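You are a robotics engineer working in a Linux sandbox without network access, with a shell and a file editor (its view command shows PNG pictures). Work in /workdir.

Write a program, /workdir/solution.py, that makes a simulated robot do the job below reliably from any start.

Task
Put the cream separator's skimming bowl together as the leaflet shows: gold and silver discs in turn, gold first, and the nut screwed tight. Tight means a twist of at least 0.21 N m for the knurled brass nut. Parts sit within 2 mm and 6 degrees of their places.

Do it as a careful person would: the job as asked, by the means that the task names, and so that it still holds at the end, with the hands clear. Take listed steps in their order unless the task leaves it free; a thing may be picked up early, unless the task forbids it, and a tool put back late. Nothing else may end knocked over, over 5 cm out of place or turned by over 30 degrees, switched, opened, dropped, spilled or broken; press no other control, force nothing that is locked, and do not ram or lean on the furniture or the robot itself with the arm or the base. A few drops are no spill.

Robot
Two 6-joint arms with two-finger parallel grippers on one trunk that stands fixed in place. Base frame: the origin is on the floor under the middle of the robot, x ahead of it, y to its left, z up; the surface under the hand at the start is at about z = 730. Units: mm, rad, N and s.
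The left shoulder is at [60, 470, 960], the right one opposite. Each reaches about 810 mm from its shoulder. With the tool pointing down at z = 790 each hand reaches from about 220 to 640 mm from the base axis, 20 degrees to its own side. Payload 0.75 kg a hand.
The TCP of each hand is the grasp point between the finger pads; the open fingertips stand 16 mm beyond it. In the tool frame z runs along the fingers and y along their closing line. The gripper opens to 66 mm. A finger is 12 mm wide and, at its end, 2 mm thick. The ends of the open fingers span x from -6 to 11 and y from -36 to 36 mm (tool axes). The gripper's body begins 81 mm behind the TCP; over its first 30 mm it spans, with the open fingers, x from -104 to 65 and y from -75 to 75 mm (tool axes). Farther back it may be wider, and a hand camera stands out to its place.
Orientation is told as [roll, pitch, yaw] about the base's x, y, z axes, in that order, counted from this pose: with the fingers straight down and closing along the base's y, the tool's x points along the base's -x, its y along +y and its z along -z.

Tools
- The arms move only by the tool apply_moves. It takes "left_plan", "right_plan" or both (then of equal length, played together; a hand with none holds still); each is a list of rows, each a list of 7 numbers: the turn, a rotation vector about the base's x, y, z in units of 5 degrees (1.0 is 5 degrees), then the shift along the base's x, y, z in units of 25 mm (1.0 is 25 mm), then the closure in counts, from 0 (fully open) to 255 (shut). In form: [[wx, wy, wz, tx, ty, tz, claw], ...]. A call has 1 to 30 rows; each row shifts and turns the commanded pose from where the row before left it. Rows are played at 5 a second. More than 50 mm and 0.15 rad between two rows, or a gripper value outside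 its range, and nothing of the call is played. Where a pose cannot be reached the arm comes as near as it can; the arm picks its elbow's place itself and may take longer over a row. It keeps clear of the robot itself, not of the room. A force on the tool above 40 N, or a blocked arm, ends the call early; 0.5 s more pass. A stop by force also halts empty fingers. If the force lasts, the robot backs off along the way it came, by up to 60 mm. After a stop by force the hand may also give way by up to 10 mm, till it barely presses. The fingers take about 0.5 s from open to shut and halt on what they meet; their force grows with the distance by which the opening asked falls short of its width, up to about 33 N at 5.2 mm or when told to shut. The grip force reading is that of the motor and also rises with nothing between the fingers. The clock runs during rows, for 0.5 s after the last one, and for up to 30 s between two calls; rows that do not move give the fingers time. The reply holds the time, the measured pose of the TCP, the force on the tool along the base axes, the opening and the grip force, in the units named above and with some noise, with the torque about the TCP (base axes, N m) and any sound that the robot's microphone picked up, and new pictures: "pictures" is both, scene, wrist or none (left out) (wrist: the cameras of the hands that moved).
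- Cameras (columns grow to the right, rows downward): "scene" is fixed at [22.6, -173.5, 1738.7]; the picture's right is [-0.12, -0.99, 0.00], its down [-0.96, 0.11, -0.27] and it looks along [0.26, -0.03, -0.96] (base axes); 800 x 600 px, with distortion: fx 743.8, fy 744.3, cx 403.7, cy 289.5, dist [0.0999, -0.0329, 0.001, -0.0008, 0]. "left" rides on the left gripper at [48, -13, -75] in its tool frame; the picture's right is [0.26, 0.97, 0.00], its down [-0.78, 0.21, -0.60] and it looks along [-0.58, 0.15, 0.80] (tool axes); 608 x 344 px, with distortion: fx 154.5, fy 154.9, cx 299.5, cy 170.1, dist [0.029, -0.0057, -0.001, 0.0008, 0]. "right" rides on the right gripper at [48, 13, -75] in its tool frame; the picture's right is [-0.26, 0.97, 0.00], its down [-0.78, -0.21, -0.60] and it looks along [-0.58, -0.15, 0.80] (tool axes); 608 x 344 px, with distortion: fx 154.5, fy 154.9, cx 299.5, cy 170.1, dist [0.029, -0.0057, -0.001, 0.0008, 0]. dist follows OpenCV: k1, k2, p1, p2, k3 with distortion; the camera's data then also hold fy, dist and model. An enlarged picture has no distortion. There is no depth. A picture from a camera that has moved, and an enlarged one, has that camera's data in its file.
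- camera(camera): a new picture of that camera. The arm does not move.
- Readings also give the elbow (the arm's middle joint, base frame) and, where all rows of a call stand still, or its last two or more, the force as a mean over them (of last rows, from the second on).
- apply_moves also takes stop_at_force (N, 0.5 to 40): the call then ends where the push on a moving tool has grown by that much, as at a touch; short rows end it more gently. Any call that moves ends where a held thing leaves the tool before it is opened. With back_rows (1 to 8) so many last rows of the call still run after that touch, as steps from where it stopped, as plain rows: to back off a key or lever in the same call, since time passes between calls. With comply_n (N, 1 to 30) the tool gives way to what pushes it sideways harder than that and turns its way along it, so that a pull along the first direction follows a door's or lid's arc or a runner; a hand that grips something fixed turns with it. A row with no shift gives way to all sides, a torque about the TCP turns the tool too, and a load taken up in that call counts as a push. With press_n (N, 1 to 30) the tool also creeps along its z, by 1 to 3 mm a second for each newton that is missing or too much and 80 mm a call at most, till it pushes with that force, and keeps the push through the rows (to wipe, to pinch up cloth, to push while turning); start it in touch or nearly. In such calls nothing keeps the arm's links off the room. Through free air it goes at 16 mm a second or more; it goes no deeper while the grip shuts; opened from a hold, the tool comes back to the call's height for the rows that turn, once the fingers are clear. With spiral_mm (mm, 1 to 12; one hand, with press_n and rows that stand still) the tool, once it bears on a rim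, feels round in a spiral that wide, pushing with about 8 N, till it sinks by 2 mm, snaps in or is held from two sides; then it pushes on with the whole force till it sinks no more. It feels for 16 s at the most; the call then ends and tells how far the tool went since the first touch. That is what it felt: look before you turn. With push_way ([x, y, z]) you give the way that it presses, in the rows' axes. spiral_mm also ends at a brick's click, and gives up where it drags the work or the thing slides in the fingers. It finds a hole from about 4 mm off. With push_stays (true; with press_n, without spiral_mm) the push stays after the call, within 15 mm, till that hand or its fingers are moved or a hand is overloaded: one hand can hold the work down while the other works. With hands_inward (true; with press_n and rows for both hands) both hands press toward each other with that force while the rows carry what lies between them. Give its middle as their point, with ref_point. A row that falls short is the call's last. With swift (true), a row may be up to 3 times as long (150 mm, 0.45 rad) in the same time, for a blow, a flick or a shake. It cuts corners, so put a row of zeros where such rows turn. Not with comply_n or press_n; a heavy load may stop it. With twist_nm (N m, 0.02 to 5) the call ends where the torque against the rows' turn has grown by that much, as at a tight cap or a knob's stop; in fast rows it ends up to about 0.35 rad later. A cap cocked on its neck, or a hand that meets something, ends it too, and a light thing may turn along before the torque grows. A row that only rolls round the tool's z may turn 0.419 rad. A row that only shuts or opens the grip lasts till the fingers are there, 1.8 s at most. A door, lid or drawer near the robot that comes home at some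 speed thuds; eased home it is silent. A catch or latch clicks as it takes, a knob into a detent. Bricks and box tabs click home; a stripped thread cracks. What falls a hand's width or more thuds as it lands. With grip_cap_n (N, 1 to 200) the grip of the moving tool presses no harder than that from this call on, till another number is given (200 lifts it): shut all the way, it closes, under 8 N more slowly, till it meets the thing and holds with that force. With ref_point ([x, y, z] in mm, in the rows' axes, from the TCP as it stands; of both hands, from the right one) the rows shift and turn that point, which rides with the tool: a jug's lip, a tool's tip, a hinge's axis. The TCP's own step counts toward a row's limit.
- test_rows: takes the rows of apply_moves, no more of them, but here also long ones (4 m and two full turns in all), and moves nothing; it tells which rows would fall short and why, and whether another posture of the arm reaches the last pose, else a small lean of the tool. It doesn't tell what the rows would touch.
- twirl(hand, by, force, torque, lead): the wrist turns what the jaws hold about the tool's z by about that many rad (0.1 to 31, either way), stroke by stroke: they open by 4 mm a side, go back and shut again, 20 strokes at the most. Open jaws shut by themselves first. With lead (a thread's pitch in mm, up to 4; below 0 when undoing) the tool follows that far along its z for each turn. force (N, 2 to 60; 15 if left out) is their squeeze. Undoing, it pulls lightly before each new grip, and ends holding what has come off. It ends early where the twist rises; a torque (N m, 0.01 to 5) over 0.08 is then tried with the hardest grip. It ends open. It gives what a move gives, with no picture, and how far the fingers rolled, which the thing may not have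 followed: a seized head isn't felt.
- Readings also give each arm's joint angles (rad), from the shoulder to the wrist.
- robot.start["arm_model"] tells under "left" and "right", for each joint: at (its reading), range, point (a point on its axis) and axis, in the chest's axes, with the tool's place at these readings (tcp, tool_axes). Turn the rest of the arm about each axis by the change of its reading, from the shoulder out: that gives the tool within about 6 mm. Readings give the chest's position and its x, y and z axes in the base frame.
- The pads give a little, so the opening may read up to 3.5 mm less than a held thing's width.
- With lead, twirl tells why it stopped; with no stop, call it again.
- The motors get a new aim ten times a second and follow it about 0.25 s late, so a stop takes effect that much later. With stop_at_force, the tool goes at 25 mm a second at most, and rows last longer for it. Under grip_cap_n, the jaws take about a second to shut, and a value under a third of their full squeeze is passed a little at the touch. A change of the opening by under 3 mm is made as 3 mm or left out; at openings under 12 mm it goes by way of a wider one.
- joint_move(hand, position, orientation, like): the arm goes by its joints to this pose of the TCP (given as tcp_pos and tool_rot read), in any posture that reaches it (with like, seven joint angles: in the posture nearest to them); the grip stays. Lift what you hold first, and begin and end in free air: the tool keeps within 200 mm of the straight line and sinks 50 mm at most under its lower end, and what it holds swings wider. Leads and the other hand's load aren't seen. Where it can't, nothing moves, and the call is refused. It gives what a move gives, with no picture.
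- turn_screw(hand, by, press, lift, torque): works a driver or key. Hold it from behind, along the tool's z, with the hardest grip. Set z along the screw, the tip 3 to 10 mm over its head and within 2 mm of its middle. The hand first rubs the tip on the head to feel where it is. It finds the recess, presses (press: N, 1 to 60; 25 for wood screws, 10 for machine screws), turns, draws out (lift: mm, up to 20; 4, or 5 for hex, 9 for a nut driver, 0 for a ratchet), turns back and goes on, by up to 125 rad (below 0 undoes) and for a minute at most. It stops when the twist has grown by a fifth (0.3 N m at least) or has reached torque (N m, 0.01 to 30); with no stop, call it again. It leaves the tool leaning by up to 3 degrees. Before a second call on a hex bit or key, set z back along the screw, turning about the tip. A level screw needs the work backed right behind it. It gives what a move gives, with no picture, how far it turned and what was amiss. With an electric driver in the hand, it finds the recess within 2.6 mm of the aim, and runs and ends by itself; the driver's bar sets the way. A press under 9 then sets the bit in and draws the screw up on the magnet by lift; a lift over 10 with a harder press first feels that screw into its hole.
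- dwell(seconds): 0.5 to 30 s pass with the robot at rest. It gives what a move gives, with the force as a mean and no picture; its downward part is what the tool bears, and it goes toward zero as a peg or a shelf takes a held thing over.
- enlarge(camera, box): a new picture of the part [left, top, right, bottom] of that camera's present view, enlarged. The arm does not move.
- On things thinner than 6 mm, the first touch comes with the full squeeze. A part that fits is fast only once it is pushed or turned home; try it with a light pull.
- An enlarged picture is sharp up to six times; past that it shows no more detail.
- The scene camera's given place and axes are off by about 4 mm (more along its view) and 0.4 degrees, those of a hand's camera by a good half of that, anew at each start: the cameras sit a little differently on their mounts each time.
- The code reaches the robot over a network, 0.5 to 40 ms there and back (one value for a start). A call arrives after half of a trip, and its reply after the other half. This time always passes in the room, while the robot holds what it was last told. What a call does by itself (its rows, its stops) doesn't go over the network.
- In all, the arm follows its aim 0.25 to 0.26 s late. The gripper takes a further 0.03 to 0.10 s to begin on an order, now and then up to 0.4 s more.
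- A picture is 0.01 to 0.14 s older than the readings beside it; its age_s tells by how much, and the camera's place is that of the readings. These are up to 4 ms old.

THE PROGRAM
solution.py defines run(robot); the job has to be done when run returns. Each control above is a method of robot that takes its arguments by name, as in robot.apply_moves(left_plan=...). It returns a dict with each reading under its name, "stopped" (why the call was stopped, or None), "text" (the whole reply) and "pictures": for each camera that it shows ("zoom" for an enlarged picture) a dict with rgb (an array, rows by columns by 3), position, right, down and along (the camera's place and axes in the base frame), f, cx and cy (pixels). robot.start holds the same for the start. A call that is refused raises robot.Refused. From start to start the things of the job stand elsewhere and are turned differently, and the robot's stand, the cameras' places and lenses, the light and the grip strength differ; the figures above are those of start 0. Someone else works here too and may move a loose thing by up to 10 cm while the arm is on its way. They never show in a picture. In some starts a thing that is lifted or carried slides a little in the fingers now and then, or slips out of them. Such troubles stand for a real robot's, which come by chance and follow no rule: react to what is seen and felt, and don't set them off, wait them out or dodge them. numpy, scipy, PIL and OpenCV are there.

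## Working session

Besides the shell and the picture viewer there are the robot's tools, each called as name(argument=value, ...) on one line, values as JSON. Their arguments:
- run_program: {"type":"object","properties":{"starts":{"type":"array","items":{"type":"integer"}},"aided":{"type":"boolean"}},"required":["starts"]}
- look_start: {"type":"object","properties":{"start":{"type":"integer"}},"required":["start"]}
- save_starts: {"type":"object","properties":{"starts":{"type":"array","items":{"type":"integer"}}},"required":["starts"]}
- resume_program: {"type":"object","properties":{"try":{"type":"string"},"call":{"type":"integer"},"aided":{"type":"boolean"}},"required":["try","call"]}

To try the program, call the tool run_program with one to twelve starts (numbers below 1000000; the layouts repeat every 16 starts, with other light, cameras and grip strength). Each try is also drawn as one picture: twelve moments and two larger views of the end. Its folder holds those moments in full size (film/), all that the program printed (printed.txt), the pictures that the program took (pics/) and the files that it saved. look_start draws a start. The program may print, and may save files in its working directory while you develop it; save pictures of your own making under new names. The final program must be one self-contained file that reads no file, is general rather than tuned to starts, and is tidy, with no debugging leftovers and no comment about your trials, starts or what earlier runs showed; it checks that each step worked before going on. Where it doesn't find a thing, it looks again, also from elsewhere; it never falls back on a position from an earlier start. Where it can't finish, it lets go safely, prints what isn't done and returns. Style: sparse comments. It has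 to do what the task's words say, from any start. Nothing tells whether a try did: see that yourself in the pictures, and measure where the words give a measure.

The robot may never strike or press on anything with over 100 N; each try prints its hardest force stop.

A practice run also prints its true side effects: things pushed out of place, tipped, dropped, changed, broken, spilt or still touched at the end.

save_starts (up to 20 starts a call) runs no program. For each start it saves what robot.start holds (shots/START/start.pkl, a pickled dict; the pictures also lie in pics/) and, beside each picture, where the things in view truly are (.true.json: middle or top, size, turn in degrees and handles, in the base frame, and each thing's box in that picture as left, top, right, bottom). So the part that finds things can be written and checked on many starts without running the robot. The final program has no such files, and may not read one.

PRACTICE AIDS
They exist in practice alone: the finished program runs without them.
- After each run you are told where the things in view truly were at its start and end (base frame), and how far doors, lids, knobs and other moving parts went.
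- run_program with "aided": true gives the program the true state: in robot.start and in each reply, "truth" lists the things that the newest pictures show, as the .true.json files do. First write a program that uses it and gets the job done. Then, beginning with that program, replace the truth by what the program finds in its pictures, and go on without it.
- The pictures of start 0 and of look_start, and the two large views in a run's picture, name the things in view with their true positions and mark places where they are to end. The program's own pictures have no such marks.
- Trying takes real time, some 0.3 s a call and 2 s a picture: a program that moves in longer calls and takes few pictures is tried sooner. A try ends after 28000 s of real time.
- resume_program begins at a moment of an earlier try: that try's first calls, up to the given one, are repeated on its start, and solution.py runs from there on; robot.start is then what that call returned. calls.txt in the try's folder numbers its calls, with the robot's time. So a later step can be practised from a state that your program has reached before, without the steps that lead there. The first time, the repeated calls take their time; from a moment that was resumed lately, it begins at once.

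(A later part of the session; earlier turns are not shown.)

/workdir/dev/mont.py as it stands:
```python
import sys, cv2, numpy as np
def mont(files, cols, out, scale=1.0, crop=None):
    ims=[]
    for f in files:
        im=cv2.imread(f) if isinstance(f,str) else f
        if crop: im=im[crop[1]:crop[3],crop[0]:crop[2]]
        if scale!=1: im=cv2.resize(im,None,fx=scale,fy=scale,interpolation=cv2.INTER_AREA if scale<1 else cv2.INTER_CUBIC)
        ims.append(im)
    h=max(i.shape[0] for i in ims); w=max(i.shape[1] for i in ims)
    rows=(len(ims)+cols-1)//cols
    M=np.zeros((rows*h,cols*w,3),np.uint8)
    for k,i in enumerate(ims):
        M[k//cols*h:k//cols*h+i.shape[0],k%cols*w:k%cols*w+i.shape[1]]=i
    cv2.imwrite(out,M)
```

View /workdir/dev/m0.png

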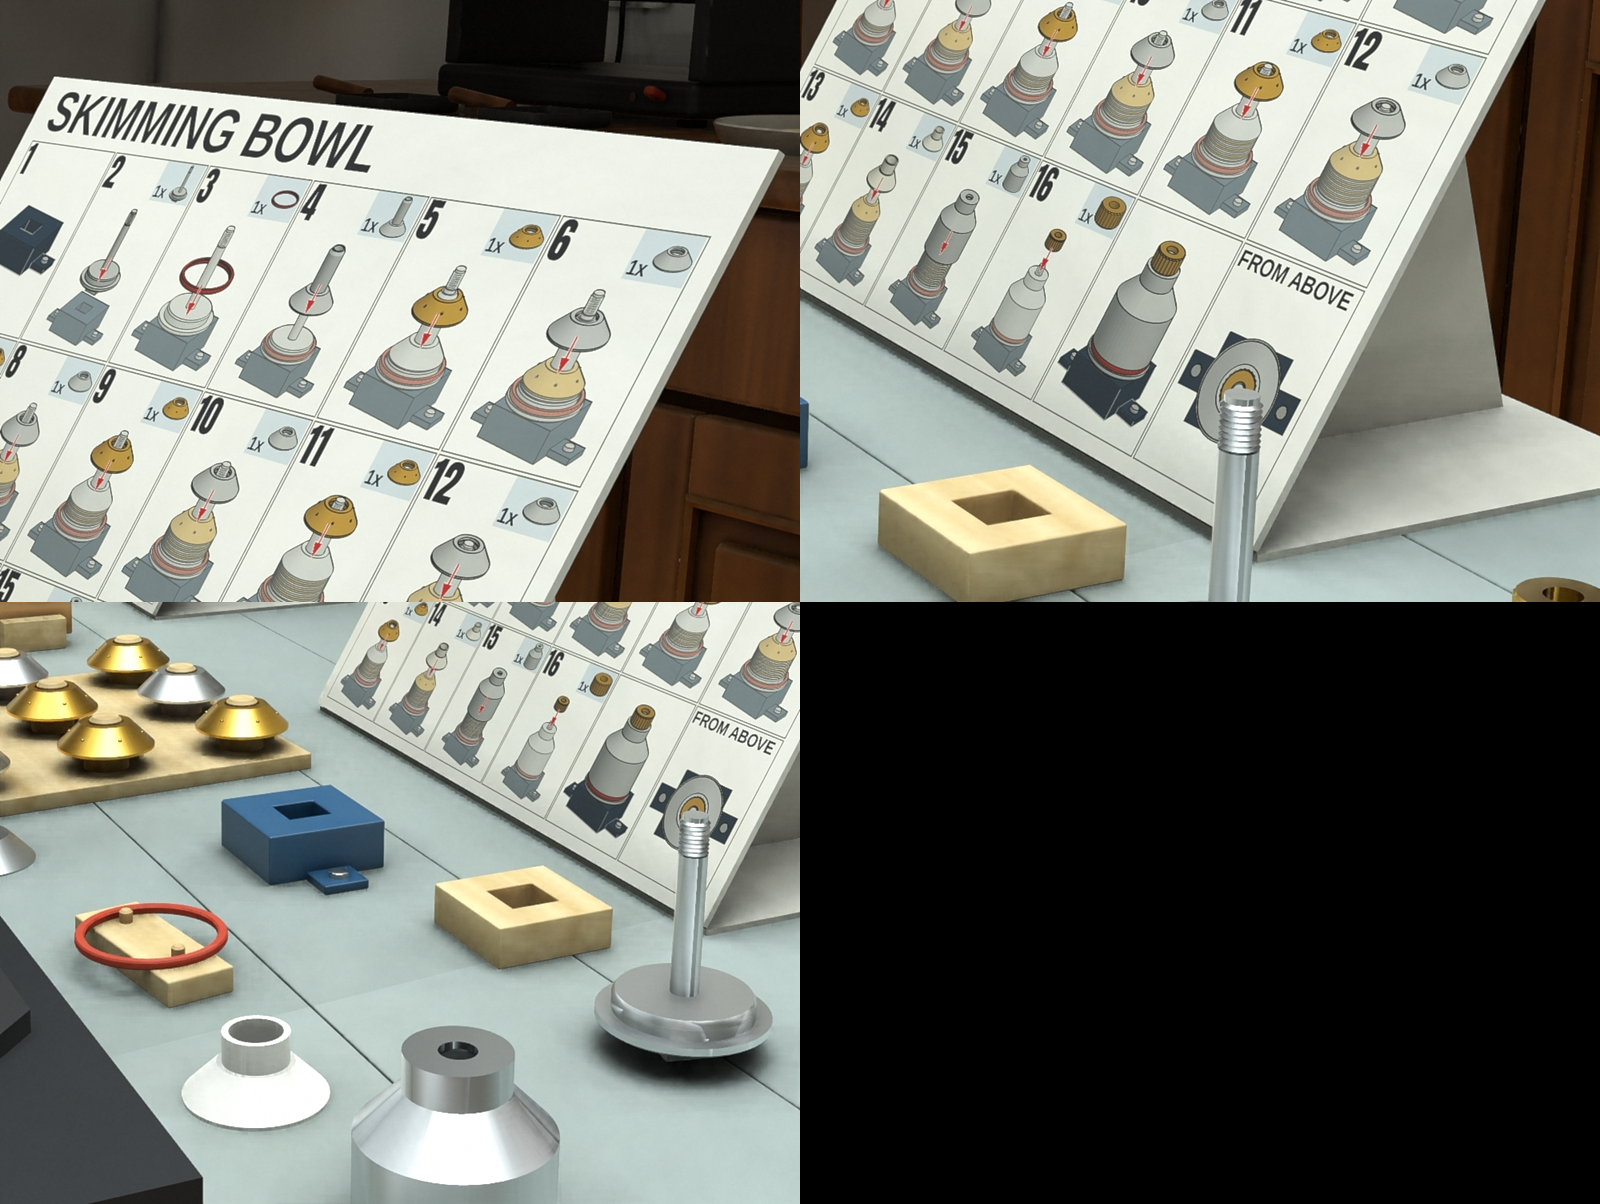

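View /workdir/runs/002_start7/film.png

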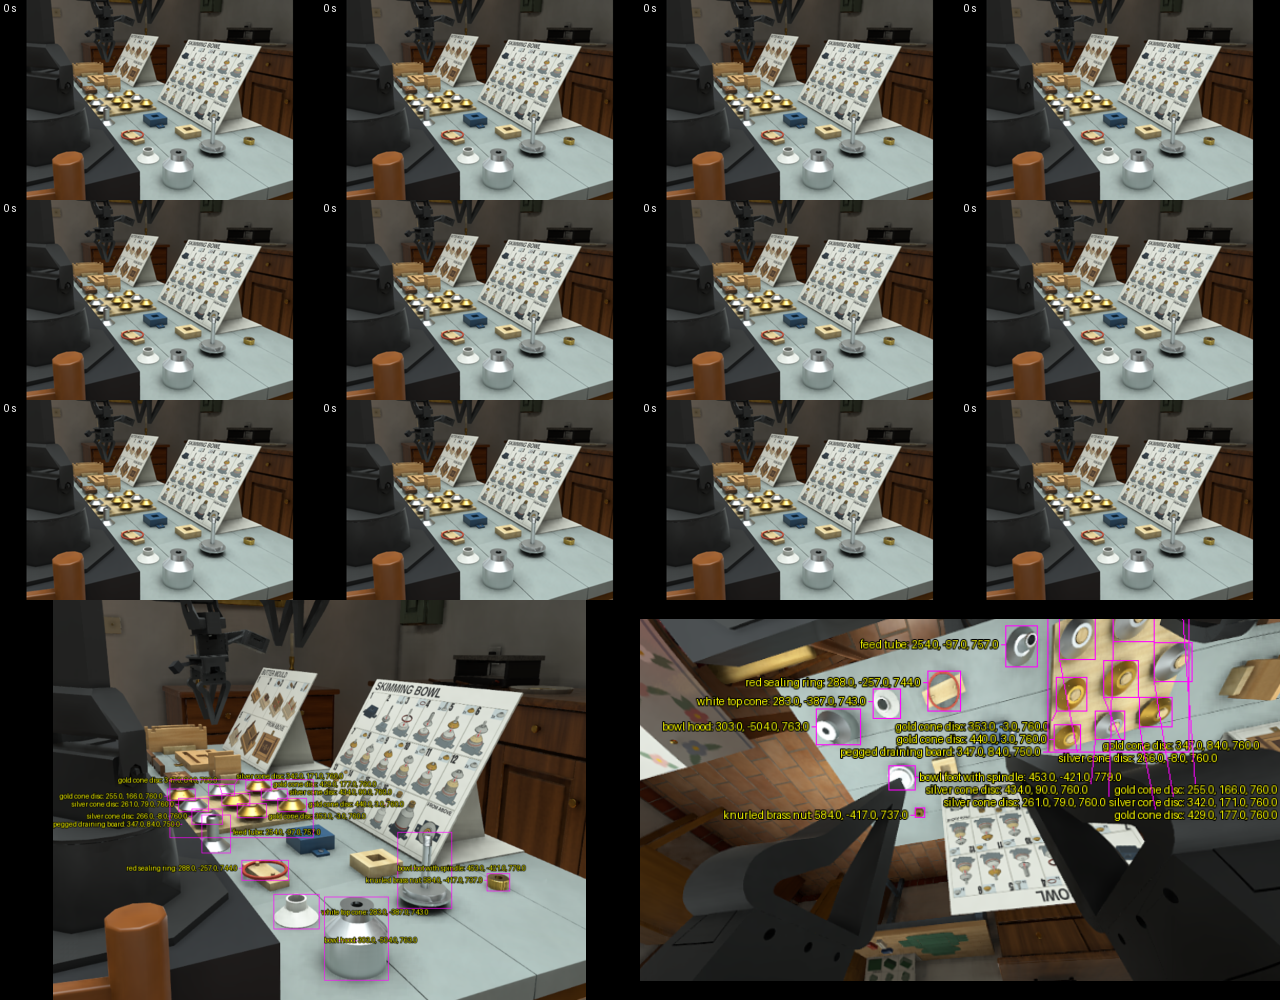

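```bash
cd /workdir; python3 - <<'E'
import json
seen={}
for s in range(16):
    for c in ('scene','left','right'):
        for t in json.load(open(f'shots/{s}/pics/000_{c}.true.json'))['things']:
            if t['tilt']!=0 and c=='scene': print(s,t)
            seen.setdefault(t['name'],t)
for k,t in seen.items(): print(t)
E
cat > solution.py <<'E'
import numpy as np, cv2, pickle
def run(robot):
    r=robot.start
    print({k:type(v) for k,v in r.items()})
    tr=r['truth']
    print(str(tr)[:600])
    p=r['pictures']['scene']
    things=tr['scene'] if isinstance(tr,dict) and 'scene' in tr else tr
    if isinstance(things,dict): things=things['things']
    out={}
    n=0
    for t in things:
        if 'disc' in t['name']:
            n+=1
            if n>2: continue
        d=np.array(t['centre'])-p['position']
        z=d@p['along']; u=p['cx']+p['f']*(d@p['right'])/z; v=p['cy']+p['f']*(d@p['down'])/z
        box=[int(u-66),int(v-50),int(u+67),int(v+50)]
        try:
            q=robot.enlarge(camera='scene',box=box)['pictures']['zoom']
        except robot.Refused as e:
            print(e); continue
        out[t['name']]=(t,q)
        cv2.imwrite(t['name'].replace(' ','_')+'.png',q['rgb'][...,::-1])
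    pickle.dump(out,open('zo.pkl','wb'))
E
```

```text
1 {'name': 'bowl foot with spindle', 'centre': [462.0, -198.0, 778.0], 'size': [70.0, 70.0, 99.0], 'yaw': -83.0, 'tilt': 28, 'foot_top_z': [718.0, 838.0], 'box': [393, 185, 450, 236]}
4 {'name': 'bowl foot with spindle', 'centre': [449.0, -222.0, 778.0], 'size': [70.0, 70.0, 99.0], 'yaw': -101.0, 'tilt': 28, 'foot_top_z': [718.0, 838.0], 'box': [352, 176, 412, 228]}
12 {'name': 'bowl foot with spindle', 'centre': [455.0, -219.0, 780.0], 'size': [70.0, 70.0, 99.0], 'yaw': -175.0, 'tilt': 10, 'foot_top_z': [726.0, 835.0], 'box': [424, 250, 444, 263]}
{'name': 'bowl foot with spindle', 'centre': [239.0, -201.0, 779.0], 'size': [70.0, 70.0, 99.0], 'yaw': -111.0, 'tilt': 0, 'foot_top_z': [730.0, 829.0], 'box': [382, 306, 433, 357]}
{'name': 'red sealing ring', 'centre': [358.0, -277.0, 744.0], 'size': [68.0, 68.0, 4.0], 'yaw': -52.0, 'tilt': 0, 'foot_top_z': [742.0, 746.0], 'box': [427, 220, 475, 266]}
{'name': 'feed tube', 'centre': [569.0, -455.0, 757.0], 'size': [56.0, 56.0, 55.0], 'yaw': -35.0, 'tilt': 0, 'foot_top_z': [730.0, 785.0], 'box': [549, 85, 568, 116]}
{'name': 'gold cone disc', 'centre': [363.0, 22.0, 760.0], 'size': [56.0, 56.0, 14.0], 'yaw': -95.0, 'tilt': 0, 'foot_top_z': [752.0, 767.0], 'box': [215, 242, 257, 281]}
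{'name': 'silver cone disc', 'centre': [269.0, -57.0, 760.0], 'size': [56.0, 56.0, 14.0], 'yaw': -95.0, 'tilt': 0, 'foot_top_z': [752.0, 767.0], 'box': [279, 300, 320, 341]}
{'name': 'white top cone', 'centre': [275.0, -384.0, 743.0], 'size': [56.0, 56.0, 26.0], 'yaw': -110.0, 'tilt': 0, 'foot_top_z': [730.0, 756.0], 'box': [514, 273, 555, 313]}
{'name': 'bowl hood', 'centre': [410.0, -541.0, 763.0], 'size': [67.0, 67.0, 67.0], 'yaw': -90.0, 'tilt': 0, 'foot_top_z': [730.0, 797.0], 'box': [604, 157, 659, 213]}
{'name': 'knurled brass nut', 'centre': [337.0, -497.0, 737.0], 'size': [30.0, 30.0, 14.0], 'yaw': 161.0, 'tilt': 0, 'foot_top_z': [730.0, 744.0], 'box': [595, 229, 620, 252]}
{'name': 'square socket rest', 'centre': [455.0, -295.0, 740.0], 'size': [60.0, 60.0, 20.0], 'yaw': -90.0, 'tilt': 0, 'foot_top_z': [730.0, 750.0], 'box': [431, 155, 478, 203]}
{'name': 'pegged draining board', 'centre': [372.0, 100.0, 750.0], 'size': [236.0, 236.0, 40.0], 'yaw': -97.0, 'tilt': 0, 'foot_top_z': [730.0, 770.0], 'box': [89, 211, 291, 390]}
{'name': 'pegged seal rest', 'centre': [319.0, -308.0, 739.0], 'size': [88.0, 32.0, 18.0], 'yaw': -111.0, 'tilt': 0, 'foot_top_z': [730.0, 748.0], 'box': [463, 235, 529, 266]}
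{'name': 'dark locking bar', 'centre': [320.0, 608.0, 745.0], 'size': [12.0, 112.0, 30.0], 'yaw': 0.0, 'tilt': 0, 'foot_top_z': [730.0, 760.0], 'box': [89, 531, 173, 594]}
```

run_program(starts=[7,1], aided=true)

```text
start 7: the program ran to its end; ended at 1 s after 9 calls; force stops 0; side effects: none; picture: runs/003_start7/film.png
truly, at the start (base frame, mm): bowl foot with spindle middle [453.0, -421.0, 779.0], turned 76.0 degrees; red sealing ring middle [288.0, -257.0, 744.0], turned -82.0 degrees; feed tube middle [254.0, -97.0, 757.0], turned 171.0 degrees; gold cone disc middle [347.0, 84.0, 760.0], turned -86.0 degrees; silver cone disc middle [266.0, -8.0, 760.0], turned -86.0 degrees; gold cone disc middle [255.0, 166.0, 760.0], turned -86.0 degrees; silver cone disc middle [434.0, 90.0, 760.0], turned -86.0 degrees; gold cone disc middle [353.0, -3.0, 760.0], turned -86.0 degrees; silver cone disc middle [342.0, 171.0, 760.0], turned -86.0 degrees; gold cone disc middle [440.0, 3.0, 760.0], turned -86.0 degrees; silver cone disc middle [261.0, 79.0, 760.0], turned -86.0 degrees; gold cone disc middle [429.0, 177.0, 760.0], turned -86.0 degrees; white top cone middle [283.0, -387.0, 743.0], turned -124.0 degrees; bowl hood middle [303.0, -504.0, 763.0], turned -161.0 degrees; knurled brass nut middle [584.0, -417.0, 737.0], turned 54.0 degrees; pegged draining board middle [347.0, 84.0, 750.0], turned -86.0 degrees
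truly, at the end (base frame, mm): bowl foot with spindle middle [453.0, -421.0, 779.0], turned 76.0 degrees; red sealing ring middle [288.0, -257.0, 744.0], turned -82.0 degrees; feed tube middle [254.0, -97.0, 757.0], turned 171.0 degrees; gold cone disc middle [347.0, 84.0, 760.0], turned -86.0 degrees; silver cone disc middle [266.0, -8.0, 760.0], turned -86.0 degrees; gold cone disc middle [255.0, 166.0, 760.0], turned -86.0 degrees; silver cone disc middle [434.0, 90.0, 760.0], turned -86.0 degrees; gold cone disc middle [353.0, -3.0, 760.0], turned -86.0 degrees; silver cone disc middle [342.0, 171.0, 760.0], turned -86.0 degrees; gold cone disc middle [440.0, 3.0, 760.0], turned -86.0 degrees; silver cone disc middle [261.0, 79.0, 760.0], turned -86.0 degrees; gold cone disc middle [429.0, 177.0, 760.0], turned -86.0 degrees; white top cone middle [283.0, -387.0, 743.0], turned -124.0 degrees; bowl hood middle [303.0, -504.0, 763.0], turned -161.0 degrees; knurled brass nut middle [584.0, -417.0, 737.0], turned 54.0 degrees; pegged draining board middle [347.0, 84.0, 750.0], turned -86.0 degrees
{'stopped': <class 'NoneType'>, 'text': <class 'str'>, 't': <class 'float'>, 'left_tcp_pos': <class 'list'>, 'left_tool_rot': <class 'list'>, 'left_contact_force': <class 'list'>, 'left_moment': <class 'list'>, 'left_gripper_width': <class 'float'>, 'left_gripper_force': <class 'float'>, 'left_joint angles': <class 'list'>, 'left_elbow': <class 'list'>, 'right_tcp_pos': <class 'list'>, 'right_tool_rot': <class 'list'>, 'right_contact_force': <class 'list'>, 'right_moment': <class 'list'>, 'right_gripper_width': <class 'float'>, 'right_gripper_force': <class 'float'>, 'right_joint angles': <class 'list'>, 'right_elbow': <class 'list'>, 'chest position': <class 'list'>, 'chest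 axes': <class 'list'>, 'truth': <class 'list'>, 'pictures': <class 'dict'>, 'arm_model': <class 'dict'>}
[{'name': 'bowl foot with spindle', 'centre': [453.0, -421.0, 779.0], 'size': [70.0, 70.0, 99.0], 'yaw': 76.0, 'tilt': 0, 'foot_top_z': [730.0, 829.0]}, {'name': 'red sealing ring', 'centre': [288.0, -257.0, 744.0], 'size': [68.0, 68.0, 4.0], 'yaw': -82.0, 'tilt': 0, 'foot_top_z': [742.0, 746.0]}, {'name': 'feed tube', 'centre': [254.0, -97.0, 757.0], 'size': [56.0, 56.0, 55.0], 'yaw': 171.0, 'tilt': 0, 'foot_top_z': [730.0, 785.0]}, {'name': 'gold cone disc', 'centre': [347.0, 84.0, 760.0], 'size': [56.0, 56.0, 14.0], 'yaw': -86.0, 'tilt': 0, 'foot_top_z': [752.0, 767.0]}, {'name': 'silver co

start 1: the program ran to its end; ended at 0 s after 9 calls; force stops 0; side effects: none; picture: runs/003_start1/film.png
truly, at the start (base frame, mm): bowl foot with spindle middle [462.0, -198.0, 778.0], turned -83.0 degrees; red sealing ring middle [321.0, -332.0, 744.0], turned -88.0 degrees; feed tube middle [481.0, -470.0, 757.0], turned -91.0 degrees; gold cone disc middle [372.0, 100.0, 760.0], turned -97.0 degrees; silver cone disc middle [275.0, 24.0, 760.0], turned -97.0 degrees; gold cone disc middle [295.0, 197.0, 760.0], turned -97.0 degrees; silver cone disc middle [458.0, 90.0, 760.0], turned -97.0 degrees; gold cone disc middle [362.0, 14.0, 760.0], turned -97.0 degrees; silver cone disc middle [382.0, 187.0, 760.0], turned -97.0 degrees; gold cone disc middle [448.0, 4.0, 760.0], turned -97.0 degrees; silver cone disc middle [285.0, 110.0, 760.0], turned -97.0 degrees; gold cone disc middle [468.0, 177.0, 760.0], turned -97.0 degrees; white top cone middle [295.0, -446.0, 743.0], turned -7.0 degrees; bowl hood middle [381.0, -457.0, 763.0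], turned 2.0 degrees; knurled brass nut middle [345.0, -567.0, 737.0], turned 141.0 degrees; pegged draining board middle [372.0, 100.0, 750.0], turned -97.0 degrees
truly, at the end (base frame, mm): bowl foot with spindle middle [462.0, -198.0, 778.0], turned -83.0 degrees; red sealing ring middle [321.0, -332.0, 744.0], turned -88.0 degrees; feed tube middle [481.0, -470.0, 757.0], turned -91.0 degrees; gold cone disc middle [372.0, 100.0, 760.0], turned -97.0 degrees; silver cone disc middle [275.0, 24.0, 760.0], turned -97.0 degrees; gold cone disc middle [295.0, 197.0, 760.0], turned -97.0 degrees; silver cone disc middle [458.0, 90.0, 760.0], turned -97.0 degrees; gold cone disc middle [362.0, 14.0, 760.0], turned -97.0 degrees; silver cone disc middle [382.0, 187.0, 760.0], turned -97.0 degrees; gold cone disc middle [448.0, 4.0, 760.0], turned -97.0 degrees; silver cone disc middle [285.0, 110.0, 760.0], turned -97.0 degrees; gold cone disc middle [468.0, 177.0, 760.0], turned -97.0 degrees; white top cone middle [295.0, -446.0, 743.0], turned -7.0 degrees; bowl hood middle [381.0, -457.0, 763.0], turned 2.0 degrees; knurled brass nut middle [345.0, -567.0, 737.0], turned 141.0 degrees; pegged draining board middle [372.0, 100.0, 750.0], turned -97.0 degrees
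{'stopped': <class 'NoneType'>, 'text': <class 'str'>, 't': <class 'float'>, 'left_tcp_pos': <class 'list'>, 'left_tool_rot': <class 'list'>, 'left_contact_force': <class 'list'>, 'left_moment': <class 'list'>, 'left_gripper_width': <class 'float'>, 'left_gripper_force': <class 'float'>, 'left_joint angles': <class 'list'>, 'left_elbow': <class 'list'>, 'right_tcp_pos': <class 'list'>, 'right_tool_rot': <class 'list'>, 'right_contact_force': <class 'list'>, 'right_moment': <class 'list'>, 'right_gripper_width': <class 'float'>, 'right_gripper_force': <class 'float'>, 'right_joint angles': <class 'list'>, 'right_elbow': <class 'list'>, 'chest position': <class 'list'>, 'chest axes': <class 'list'>, 'truth': <class 'list'>, 'pictures': <class 'dict'>, 'arm_model': <class 'dict'>}
[{'name': 'bowl foot with spindle', 'centre': [462.0, -198.0, 778.0], 'size': [70.0, 70.0, 99.0], 'yaw': -83.0, 'tilt': 28, 'foot_top_z': [718.0, 838.0]}, {'name': 'red sealing ring', 'centre': [321.0, -332.0, 744.0], 'size': [68.0, 68.0, 4.0], 'yaw': -88.0, 'tilt': 0, 'foot_top_z': [742.0, 746.0]}, {'name': 'feed tube', 'centre': [481.0, -470.0, 757.0], 'size': [56.0, 56.0, 55.0], 'yaw': -91.0, 'tilt': 0, 'foot_top_z': [730.0, 785.0]}, {'name': 'gold cone disc', 'centre': [372.0, 100.0, 760.0], 'size': [56.0, 56.0, 14.0], 'yaw': -97.0, 'tilt': 0, 'foot_top_z': [752.0, 767.0]}, {'name': 'silve
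```

```bash
cd /workdir; python3 -c "
import sys,glob; sys.path.insert(0,'dev')
from mont import *
R='runs/003_start7/'
mont([R+'bowl_foot_with_spindle.png',R+'feed_tube.png',R+'gold_cone_disc.png',R+'white_top_cone.png',R+'bowl_hood.png',R+'knurled_brass_nut.png',R+'red_sealing_ring.png','runs/003_start1/bowl_foot_with_spindle.png','runs/003_start1/silver_cone_disc.png'],3,'dev/m0.png',0.75)"
```

```text
(no output)
```

View /workdir/dev/m0.png

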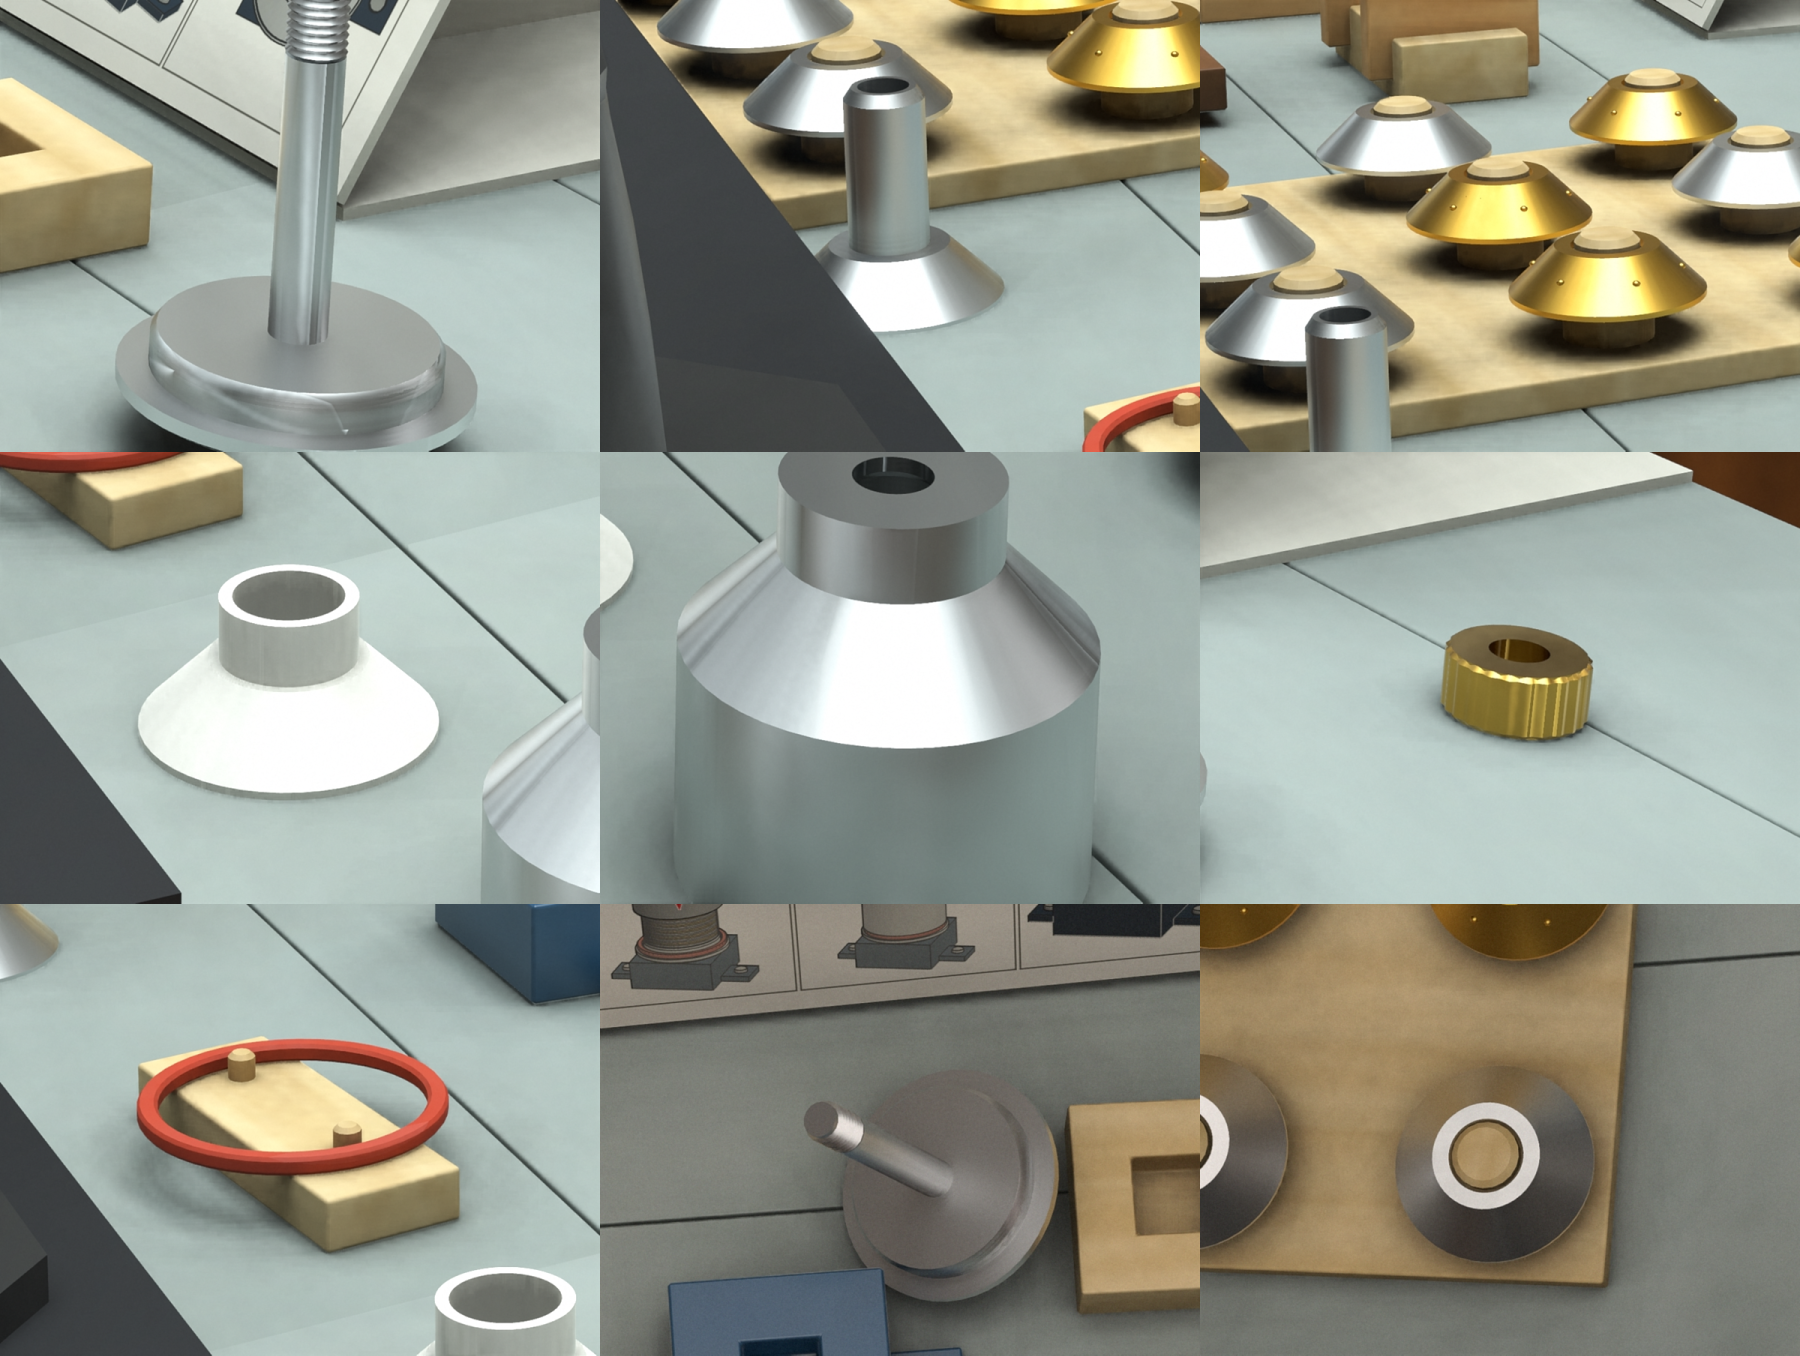

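```bash
cd /workdir; cat > dev/base0.py <<'E'
import numpy as np, cv2, pickle, time
from scipy.spatial.transform import Rotation as Rot
R0=np.diag([-1.,1,-1])
def rpy(r): return Rot.from_euler('xyz',r).as_matrix()@R0
def rv(R): return Rot.from_matrix(R).as_rotvec()
def ex(v): return Rot.from_rotvec(v).as_matrix()
LOG=[]
class Arm:
    def __init__(s,robot,name):
        s.r=robot; s.n=name; s.last=robot.start
        s.cp,s.cR=s.pose(); s.claw=0
    def pose(s):
        return np.array(s.last[s.n+'_tcp_pos']),rpy(s.last[s.n+'_tool_rot'])
    def rows(s,rows,**k):
        s.last=s.r.apply_moves(**{s.n+'_plan':[list(map(float,x)) for x in rows]},**k)
        for x in rows:
            s.cp=s.cp+np.array(x[3:6])*25; s.cR=ex(np.array(x[:3])*np.radians(5))@s.cR
        LOG.append(('move',s.n,s.cp.copy(),s.cR.copy(),{k:v for k,v in s.last.items() if k!='pictures'}))
        return s.last
    def go(s,p,R=None,step=30,hold=0,**k):
        R=s.cR if R is None else R
        d=np.array(p)-s.cp; w=rv(R@s.cR.T)
        n=int(max(1,np.ceil(np.linalg.norm(d)/step),np.ceil(np.linalg.norm(w)/0.12)))
        rows=[[*(w/n/np.radians(5)),*(d/n/25),s.claw]]*n+[[0]*6+[s.claw]]*hold
        while rows:
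            s.rows(rows[:30],**k); rows=rows[30:]
    def err(s,p=None,R=None):
        q,Q=s.pose(); p=s.cp if p is None else p; R=s.cR if R is None else R
        return q-p,np.degrees(rv(Q@R.T))
    def settle(s,p,R,n=3):
        for i in range(n):
            e,w=s.err(p,R)
            if np.linalg.norm(e)<1 and np.linalg.norm(w)<0.7: break
            s.go(s.cp-e,ex(-np.radians(w))@s.cR)
    def show(s,tag):
        e,w=s.err()
        print(tag,'t',s.last['t'],'p',s.pose()[0],'e',e.round(1),w.round(1),'F',s.last[s.n+'_contact_force'],s.last['stopped'] or '')
    def pic(s,tag,box=None):
        if box is None: r=s.r.camera(camera=s.n); p=r['pictures'][s.n]
        else: r=s.r.enlarge(camera=s.n,box=box); p=r['pictures']['zoom']
        LOG.append(('pic',s.n,tag,p,{k:v for k,v in s.last.items() if k!='pictures'},r.get('truth')))
        return p
def dump(robot):
    pickle.dump((robot.start,LOG),open('log.pkl','wb'))
E
cat dev/base0.py > solution.py; cat >> solution.py <<'E'
def run(robot):
    a=Arm(robot,'right')
    t0=time.time()
    a.go([380,-170,900],R0); a.show('go')
    print(a.last['text'])
    a.rows([[0]*7]*3); a.show('zero')
    a.rows([[0]*7]*3); a.show('zero')
    for ax in range(3):
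        for sg in (1,-1):
            out=[]
            for i in range(6):
                d=np.zeros(3); d[ax]=sg*1.5
                a.go(a.cp+d); out.append(a.pose()[0]-[380,-170,900])
            print(ax,sg,' '.join(str(o.round(1)) for o in out))
    print('time',time.time()-t0)
    t0=time.time()
    p=a.pic('full')
    print('time',time.time()-t0)
    for box in ([0,0,608,344],[150,0,450,225],[200,20,400,220],[250,60,350,135]):
        p=a.pic('z',box); print({k:(v if k!='rgb' else v.shape) for k,v in p.items() if k in('f','cx','cy','rgb','age_s')},time.time()-t0)
    dump(robot)
E
```

```text
(no output)
```

run_program(starts=[0], aided=true)

```text
start 0: the program ran to its end; ended at 32 s after 44 calls; force stops 0; side effects: none; picture: runs/004_start0/film.png
truly, at the start (base frame, mm): bowl foot with spindle middle [239.0, -201.0, 779.0], turned -111.0 degrees; red sealing ring middle [358.0, -277.0, 744.0], turned -52.0 degrees; feed tube middle [569.0, -455.0, 757.0], turned -35.0 degrees; gold cone disc middle [363.0, 22.0, 760.0], turned -95.0 degrees; silver cone disc middle [269.0, -57.0, 760.0], turned -95.0 degrees; gold cone disc middle [283.0, 116.0, 760.0], turned -95.0 degrees; silver cone disc middle [449.0, 15.0, 760.0], turned -95.0 degrees; gold cone disc middle [356.0, -64.0, 760.0], turned -95.0 degrees; silver cone disc middle [370.0, 109.0, 760.0], turned -95.0 degrees; gold cone disc middle [442.0, -71.0, 760.0], turned -95.0 degrees; silver cone disc middle [276.0, 29.0, 760.0], turned -95.0 degrees; gold cone disc middle [456.0, 102.0, 760.0], turned -95.0 degrees; white top cone middle [275.0, -384.0, 743.0], turned -110.0 degrees; bowl hood middle [410.0, -541.0, 763.0], turned -90.0 degrees; knurled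 brass nut middle [337.0, -497.0, 737.0], turned 161.0 degrees; square socket rest middle [455.0, -295.0, 740.0], turned -90.0 degrees
truly, at the end (base frame, mm): bowl foot with spindle middle [239.0, -201.0, 779.0], turned -111.0 degrees; red sealing ring middle [358.0, -277.0, 744.0], turned -52.0 degrees; feed tube middle [569.0, -455.0, 757.0], turned -35.0 degrees; gold cone disc middle [363.0, 22.0, 760.0], turned -95.0 degrees; silver cone disc middle [269.0, -57.0, 760.0], turned -95.0 degrees; gold cone disc middle [283.0, 116.0, 760.0], turned -95.0 degrees; silver cone disc middle [449.0, 15.0, 760.0], turned -95.0 degrees; gold cone disc middle [356.0, -64.0, 760.0], turned -95.0 degrees; silver cone disc middle [370.0, 109.0, 760.0], turned -95.0 degrees; gold cone disc middle [442.0, -71.0, 760.0], turned -95.0 degrees; silver cone disc middle [276.0, 29.0, 760.0], turned -95.0 degrees; gold cone disc middle [456.0, 102.0, 760.0], turned -95.0 degrees; white top cone middle [275.0, -384.0, 743.0], turned -110.0 degrees; bowl hood middle [410.0, -541.0, 763.0], turned -90.0 degrees; knurled brass nut middle [337.0, -497.0, 737.0], turned 161.0 degrees; pegged seal rest middle [358.0, -277.0, 739.0], turned -52.0 degrees
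go t 2.4 p [ 376.5 -172.9  900.2] e [-3.5 -2.9  0.2] [-0.3  0.2  0.1] F [-2.2, -2.0, -0.2] 
t: 2.4
left_tcp_pos: [352.3, 6.3, 1011.3]
left_tool_rot: [0.014, 0.009, -0.006]
left_contact_force: [0.6, 2.0, 0.1]
left_moment: [-0.09, -0.05, -0.03]
left_gripper_width: 66.0
left_gripper_force: 0.1
left_joint angles: [1.009, 0.93, 0.0, 0.23, 0.0, 1.997, 1.004]
left_elbow: [207.1, 236.0, 1091.9]
right_tcp_pos: [376.5, -172.9, 900.2]
right_tool_rot: [-0.005, 0.004, 0.002]
right_contact_force: [-2.2, -2.0, -0.2]
right_moment: [0.0, 0.07, 0.0]
right_gripper_width: 66.0
right_gripper_force: 0.0
right_joint angles: [0.754, 0.358, 0.0, 1.627, 0.0, 1.164, 0.752]
right_elbow: [177.2, -360.1, 1220.3]
right joints allow a turn about the tool's z of: [2.269, -3.665]
chest position: [0.0, -0.1, 960.3]
chest axes: [[1.0, 0.0, 0.0], [0.0, 1.0, 0.0], [0.0, 0.0, 1.0]]
zero t 3.5 p [ 378.6 -172.2  900.3] e [-1.4 -2.2  0.3] [-0.4 -0.1 -0. ] F [-2.1, -2.9, 1.3] 
zero t 4.7 p [ 378.6 -171.9  900.3] e [-1.4 -1.9  0.3] [-0.4 -0.1 -0. ] F [-2.1, -1.5, 1.4] 
0 1 [-0.3 -1.2  0.5] [ 0.2 -0.7 -0.2] [ 1.9 -0.7 -0.1] [ 2.9 -0.6 -0.1] [ 4.7 -1.1 -0.4] [ 5.7 -1.3 -0.2]
0 -1 [ 6.  -1.3 -0.3] [ 6.  -1.3 -0.3] [ 5.5 -1.1 -0.5] [ 3.5 -2.  -2.5] [ 2.2 -1.7 -3.3] [ 0.2 -1.6 -4.5]
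1 1 [-0.2 -0.9 -4.5] [-0.7 -0.1 -4.5] [-1.4  1.  -4.3] [-0.3  2.6 -2.6] [-0.2  4.4 -0.8] [-0.2  5.5 -0.3]
1 -1 [-0.1  5.8 -0.5] [-0.1  5.8 -0.6] [-0.9  4.8 -1.5] [-1.1  3.4 -2.4] [-1.2  1.6 -4.3] [-1.5  0.3 -5.2]
2 1 [-1.6  0.1 -5.4] [-1.6  0.  -5.3] [-1.8 -0.8 -5.1] [-2.7 -1.8 -4.8] [-2.9 -2.4 -3.8] [-2.6 -1.9 -2.7]
2 -1 [-2.5 -1.8 -2.5] [-2.2 -1.6 -2.3] [-1.8 -1.  -2.3] [-1.5 -0.7 -2.4] [-0.9 -0.3 -2.4] [-0.6 -0.2 -2.8]
time 21.341832637786865
time 0.8395233154296875
{'f': 153.6, 'cx': 300.1, 'cy': 169.3, 'age_s': 0.113, 'rgb': (346, 608, 3)} 1.2185697555541992
{'f': 243.3, 'cx': 303.7, 'cy': 259.5, 'age_s': 0.11, 'rgb': (346, 608, 3)} 1.5954921245574951
{'f': 272.6, 'cx': 303.4, 'cy': 257.8, 'age_s': 0.116, 'rgb': (346, 608, 3)} 1.9352633953094482
{'f': 727.8, 'cx': 301.7, 'cy': 509.6, 'age_s': 0.123, 'rgb': (346, 608, 3)} 2.2871956825256348
```

```bash
cd /workdir; ls runs/004_start0/pics; python3 -c "
import sys,glob; sys.path.insert(0,'dev')
from mont import *
f=sorted(glob.glob('runs/004_start0/pics/*.png'))[3:]
mont([f[0],f[1],f[2],f[4]],2,'dev/m0.png',1.25)"
```

```text
000_left.json
000_left.png
000_right.json
000_right.png
000_scene.json
000_scene.png
046_right.json
046_right.png
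047_zoom.json
047_zoom.png
048_zoom.json
048_zoom.png
049_zoom.json
049_zoom.png
050_zoom.json
050_zoom.png
```

View /workdir/dev/m0.png

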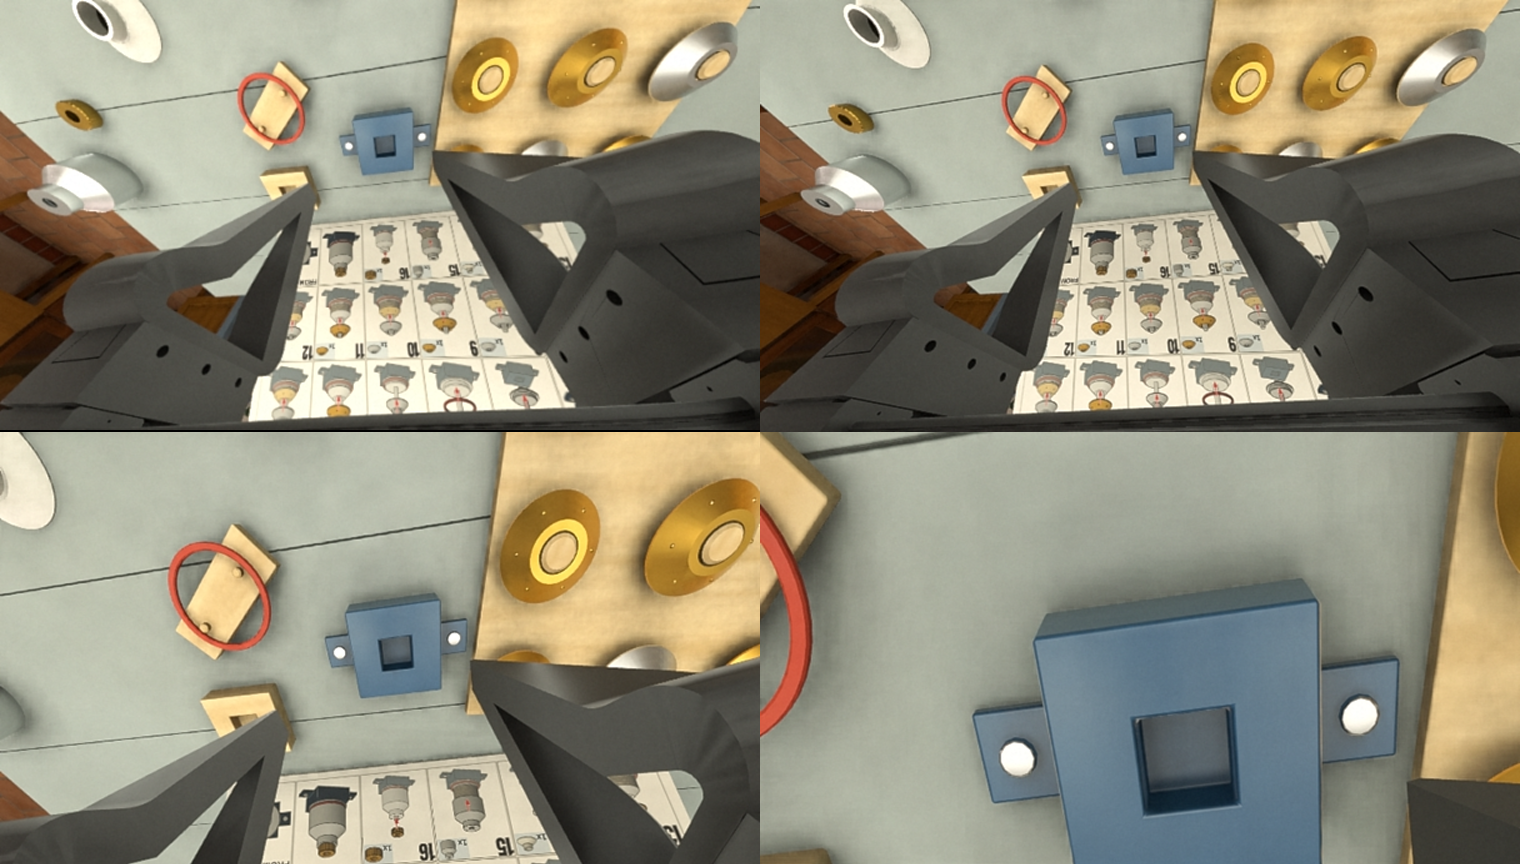

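```bash
cd /workdir; cat > dev/meas.py <<'E'
import numpy as np, cv2, pickle
from scipy.spatial.transform import Rotation as Rot
from scipy.optimize import least_squares
def ex(v): return Rot.from_rotvec(v).as_matrix()
def proj(q,P):
    d=P-q['position']; z=d@q['along']
    return np.stack([q['cx']+q['f']*(d@q['right'])/z,q['cy']+q['f']*(d@q['down'])/z],-1)
def circ(c,R,r,z,th):
    return c+np.stack([r*np.cos(th),r*np.sin(th),z+0*th],-1)@R.T
def edges(img,u,n,k):
    s=np.arange(-k-1,k+1.01,0.5)
    t=np.stack([-n[:,1],n[:,0]],1)
    acc=0
    for o in (-1.5,0,1.5):
        X=u[:,None,:]+s[None,:,None]*n[:,None,:]+o*t[:,None,:]
        acc=acc+cv2.remap(img,X[...,0].astype('f4'),X[...,1].astype('f4'),cv2.INTER_LINEAR,borderMode=cv2.BORDER_REPLICATE)/3
    g=np.linalg.norm(acc[:,2:]-acc[:,:-2],axis=2); s=s[1:-1]
    i=np.argmax((g*np.exp(-0.5*(s/k)**2))[:,1:-1],1)+1; a=np.arange(len(u))
    l,m,r=g[a,i-1],g[a,i],g[a,i+1]
    off=np.clip(0.5*(l-r)/np.minimum(l-2*m+r,-1e-6),-1,1)*0.5
    return s[i]+off,m
def fitcircles(q,c,circles,fixed,ks=(12,8,5,3,2,2)):
    """circles: list of [r,z,a0,a1] angles (deg) rel. to the direction toward the camera"""
    img=cv2.GaussianBlur(q['rgb'].astype('f4'),(0,0),0.8)
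    c=np.array(c,float); a0=np.arctan2(*(q['position']-c)[1::-1])
    x=np.concatenate([c,np.array([k[:2] for k in circles],float).ravel()])
    x0=x.copy()
    def pts(x,dt=0):
        return np.concatenate([proj(q,circ(x[:3],np.eye(3),x[3+2*i],x[4+2*i],a0+np.radians(np.linspace(k[2],k[3],50))+dt)) for i,k in enumerate(circles)])
    w=np.r_[[0.01]*3,[0.05]*(2*len(circles))]
    for i in fixed: w[3+i]=300
    for it,k in enumerate(ks):
        u=pts(x); t=pts(x,1e-3)-u; t/=np.linalg.norm(t,axis=1)[:,None]; n=np.stack([t[:,1],-t[:,0]],1)
        d,m=edges(img,u,n,k); ok=(m>2)&(u[:,0]>3)&(u[:,1]>3)&(u[:,0]<img.shape[1]-3)&(u[:,1]<img.shape[0]-3)
        tg=u+n*d[:,None]
        ww=w if it>0 else np.r_[[0.01]*3,[30]*(2*len(circles))]
        x=least_squares(lambda y:np.r_[(((pts(y)-tg)*n).sum(1))[ok],(y-x0)*ww],x,loss='cauchy',f_scale=k/3).x
    im=q['rgb'][...,::-1].copy()
    for p in pts(x): cv2.circle(im,tuple(np.int32(p*16)),14,(255,0,255),-1,cv2.LINE_AA,4)
    return x[:3],x[3:].reshape(-1,2),im
E
cat > dev/t1.py <<'E'
import sys; sys.path.insert(0,'dev')
from meas import *; from mont import *
Z=pickle.load(open('runs/003_start7/zo.pkl','rb'))
M={'bowl foot with spindle':([[35,15,-140,140],[35,12,-80,80],[29,23,-180,180],[29,15,-80,80],[6,23,-80,80],[6,83,-80,80]],[0,3]),
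'feed tube':([[28,0,-10,80],[15,14.5,-130,130],[10,14.5,-80,80],[10,52,-80,80],[8,55,-180,180],[6.5,55,-180,180]],[0,1]),
'gold cone disc':([[28,0,-80,80],[28,1.5,-80,80],[15,14.5,-120,120],[10.5,14.5,-100,100],[7.5,17.5,-180,180]],[0,1]),
'white top cone':([[28,0,-80,80],[28,1.5,-80,80],[13,16,-80,80],[13,26,-180,180],[10.5,26,-180,180]],[0,1]),
'bowl hood':([[33.5,40,-80,80],[18,55,-80,80],[18,67,-130,130],[6.5,67,-180,180]],[0,5]),
'knurled brass nut':([[15,1,-80,80],[14,14,-180,180],[6,14,-180,180]],[0,3]),
'red sealing ring':([[33,0,-80,80],[33,4,100,260],[31,4,-60,60],[31,0,120,240]],[0,1])}
ims=[]
for n,(cs,fx) in M.items():
    t,q=Z[n]; c=np.array(t['centre']); c[2]=t['foot_top_z'][0]
    # coarse shift
    best=None
    img=cv2.GaussianBlur(q['rgb'].astype('f4'),(0,0),2)
    gx=cv2.Sobel(img,-1,1,0); gy=cv2.Sobel(img,-1,0,1)
    a0=np.arctan2(*(q['position']-c)[1::-1])
    P=lambda dt:np.concatenate([proj(q,circ(c,np.eye(3),k[0],k[1],a0+np.radians(np.linspace(k[2],k[3],50))+dt)) for k in cs])
    u=P(0); tt=P(1e-3)-u; tt/=np.linalg.norm(tt,axis=1)[:,None]
    for dx in range(-60,61,2):
        for dy in range(-60,61,2):
            X=np.clip(u[:,0]+dx,0,799).astype(int);Y=np.clip(u[:,1]+dy,0,601).astype(int)
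            s=np.sqrt(np.linalg.norm(gx[Y,X]*tt[:,1:]-gy[Y,X]*tt[:,:1],axis=1)).sum()
            if best is None or s>best[0]: best=(s,dx,dy)
    z=(c-q['position'])@q['along']
    c2=c+(q['right']*best[1]+q['down']*best[2])*z/q['f']
    cc,rz,im=fitcircles(q,c2,cs,fx,(6,8,6,4,3,2,2))
    print(n,(cc-c).round(1),rz.round(2).tolist()); ims.append(im)
mont(ims,3,'dev/m0.png',0.7)
E
python3 dev/t1.py
```

```text
bowl foot with spindle [-7.3 -8.5  9.9] [[35.0, 15.22], [34.58, 12.0], [27.38, 23.05], [28.22, 14.92], [5.78, 22.94], [6.6, 81.11]]
feed tube [ 2.8 16.7  3.9] [[28.0, -0.0], [15.2, 13.7], [15.2, 13.7], [10.34, 52.45], [8.14, 55.58], [8.14, 55.58]]
gold cone disc [ 5.6 16.4  6.6] [[28.0, -0.0], [28.09, 1.62], [15.32, 15.16], [9.47, 13.49], [7.84, 18.34]]
white top cone [-0.8  3.7  4.6] [[28.0, 0.0], [28.0, 0.0], [13.02, 13.31], [13.24, 25.55], [10.53, 25.54]]
bowl hood [0.5 4.7 0.9] [[33.5, 38.41], [18.12, 54.26], [18.21, 67.0], [6.55, 67.17]]
knurled brass nut [ 6.6  6.5 -2. ] [[15.0, -0.48], [14.47, 14.0], [6.32, 14.06]]
red sealing ring [0.6 4.5 4.7] [[33.0, -0.0], [34.02, 4.55], [29.76, 3.99], [28.4, 1.29]]
```

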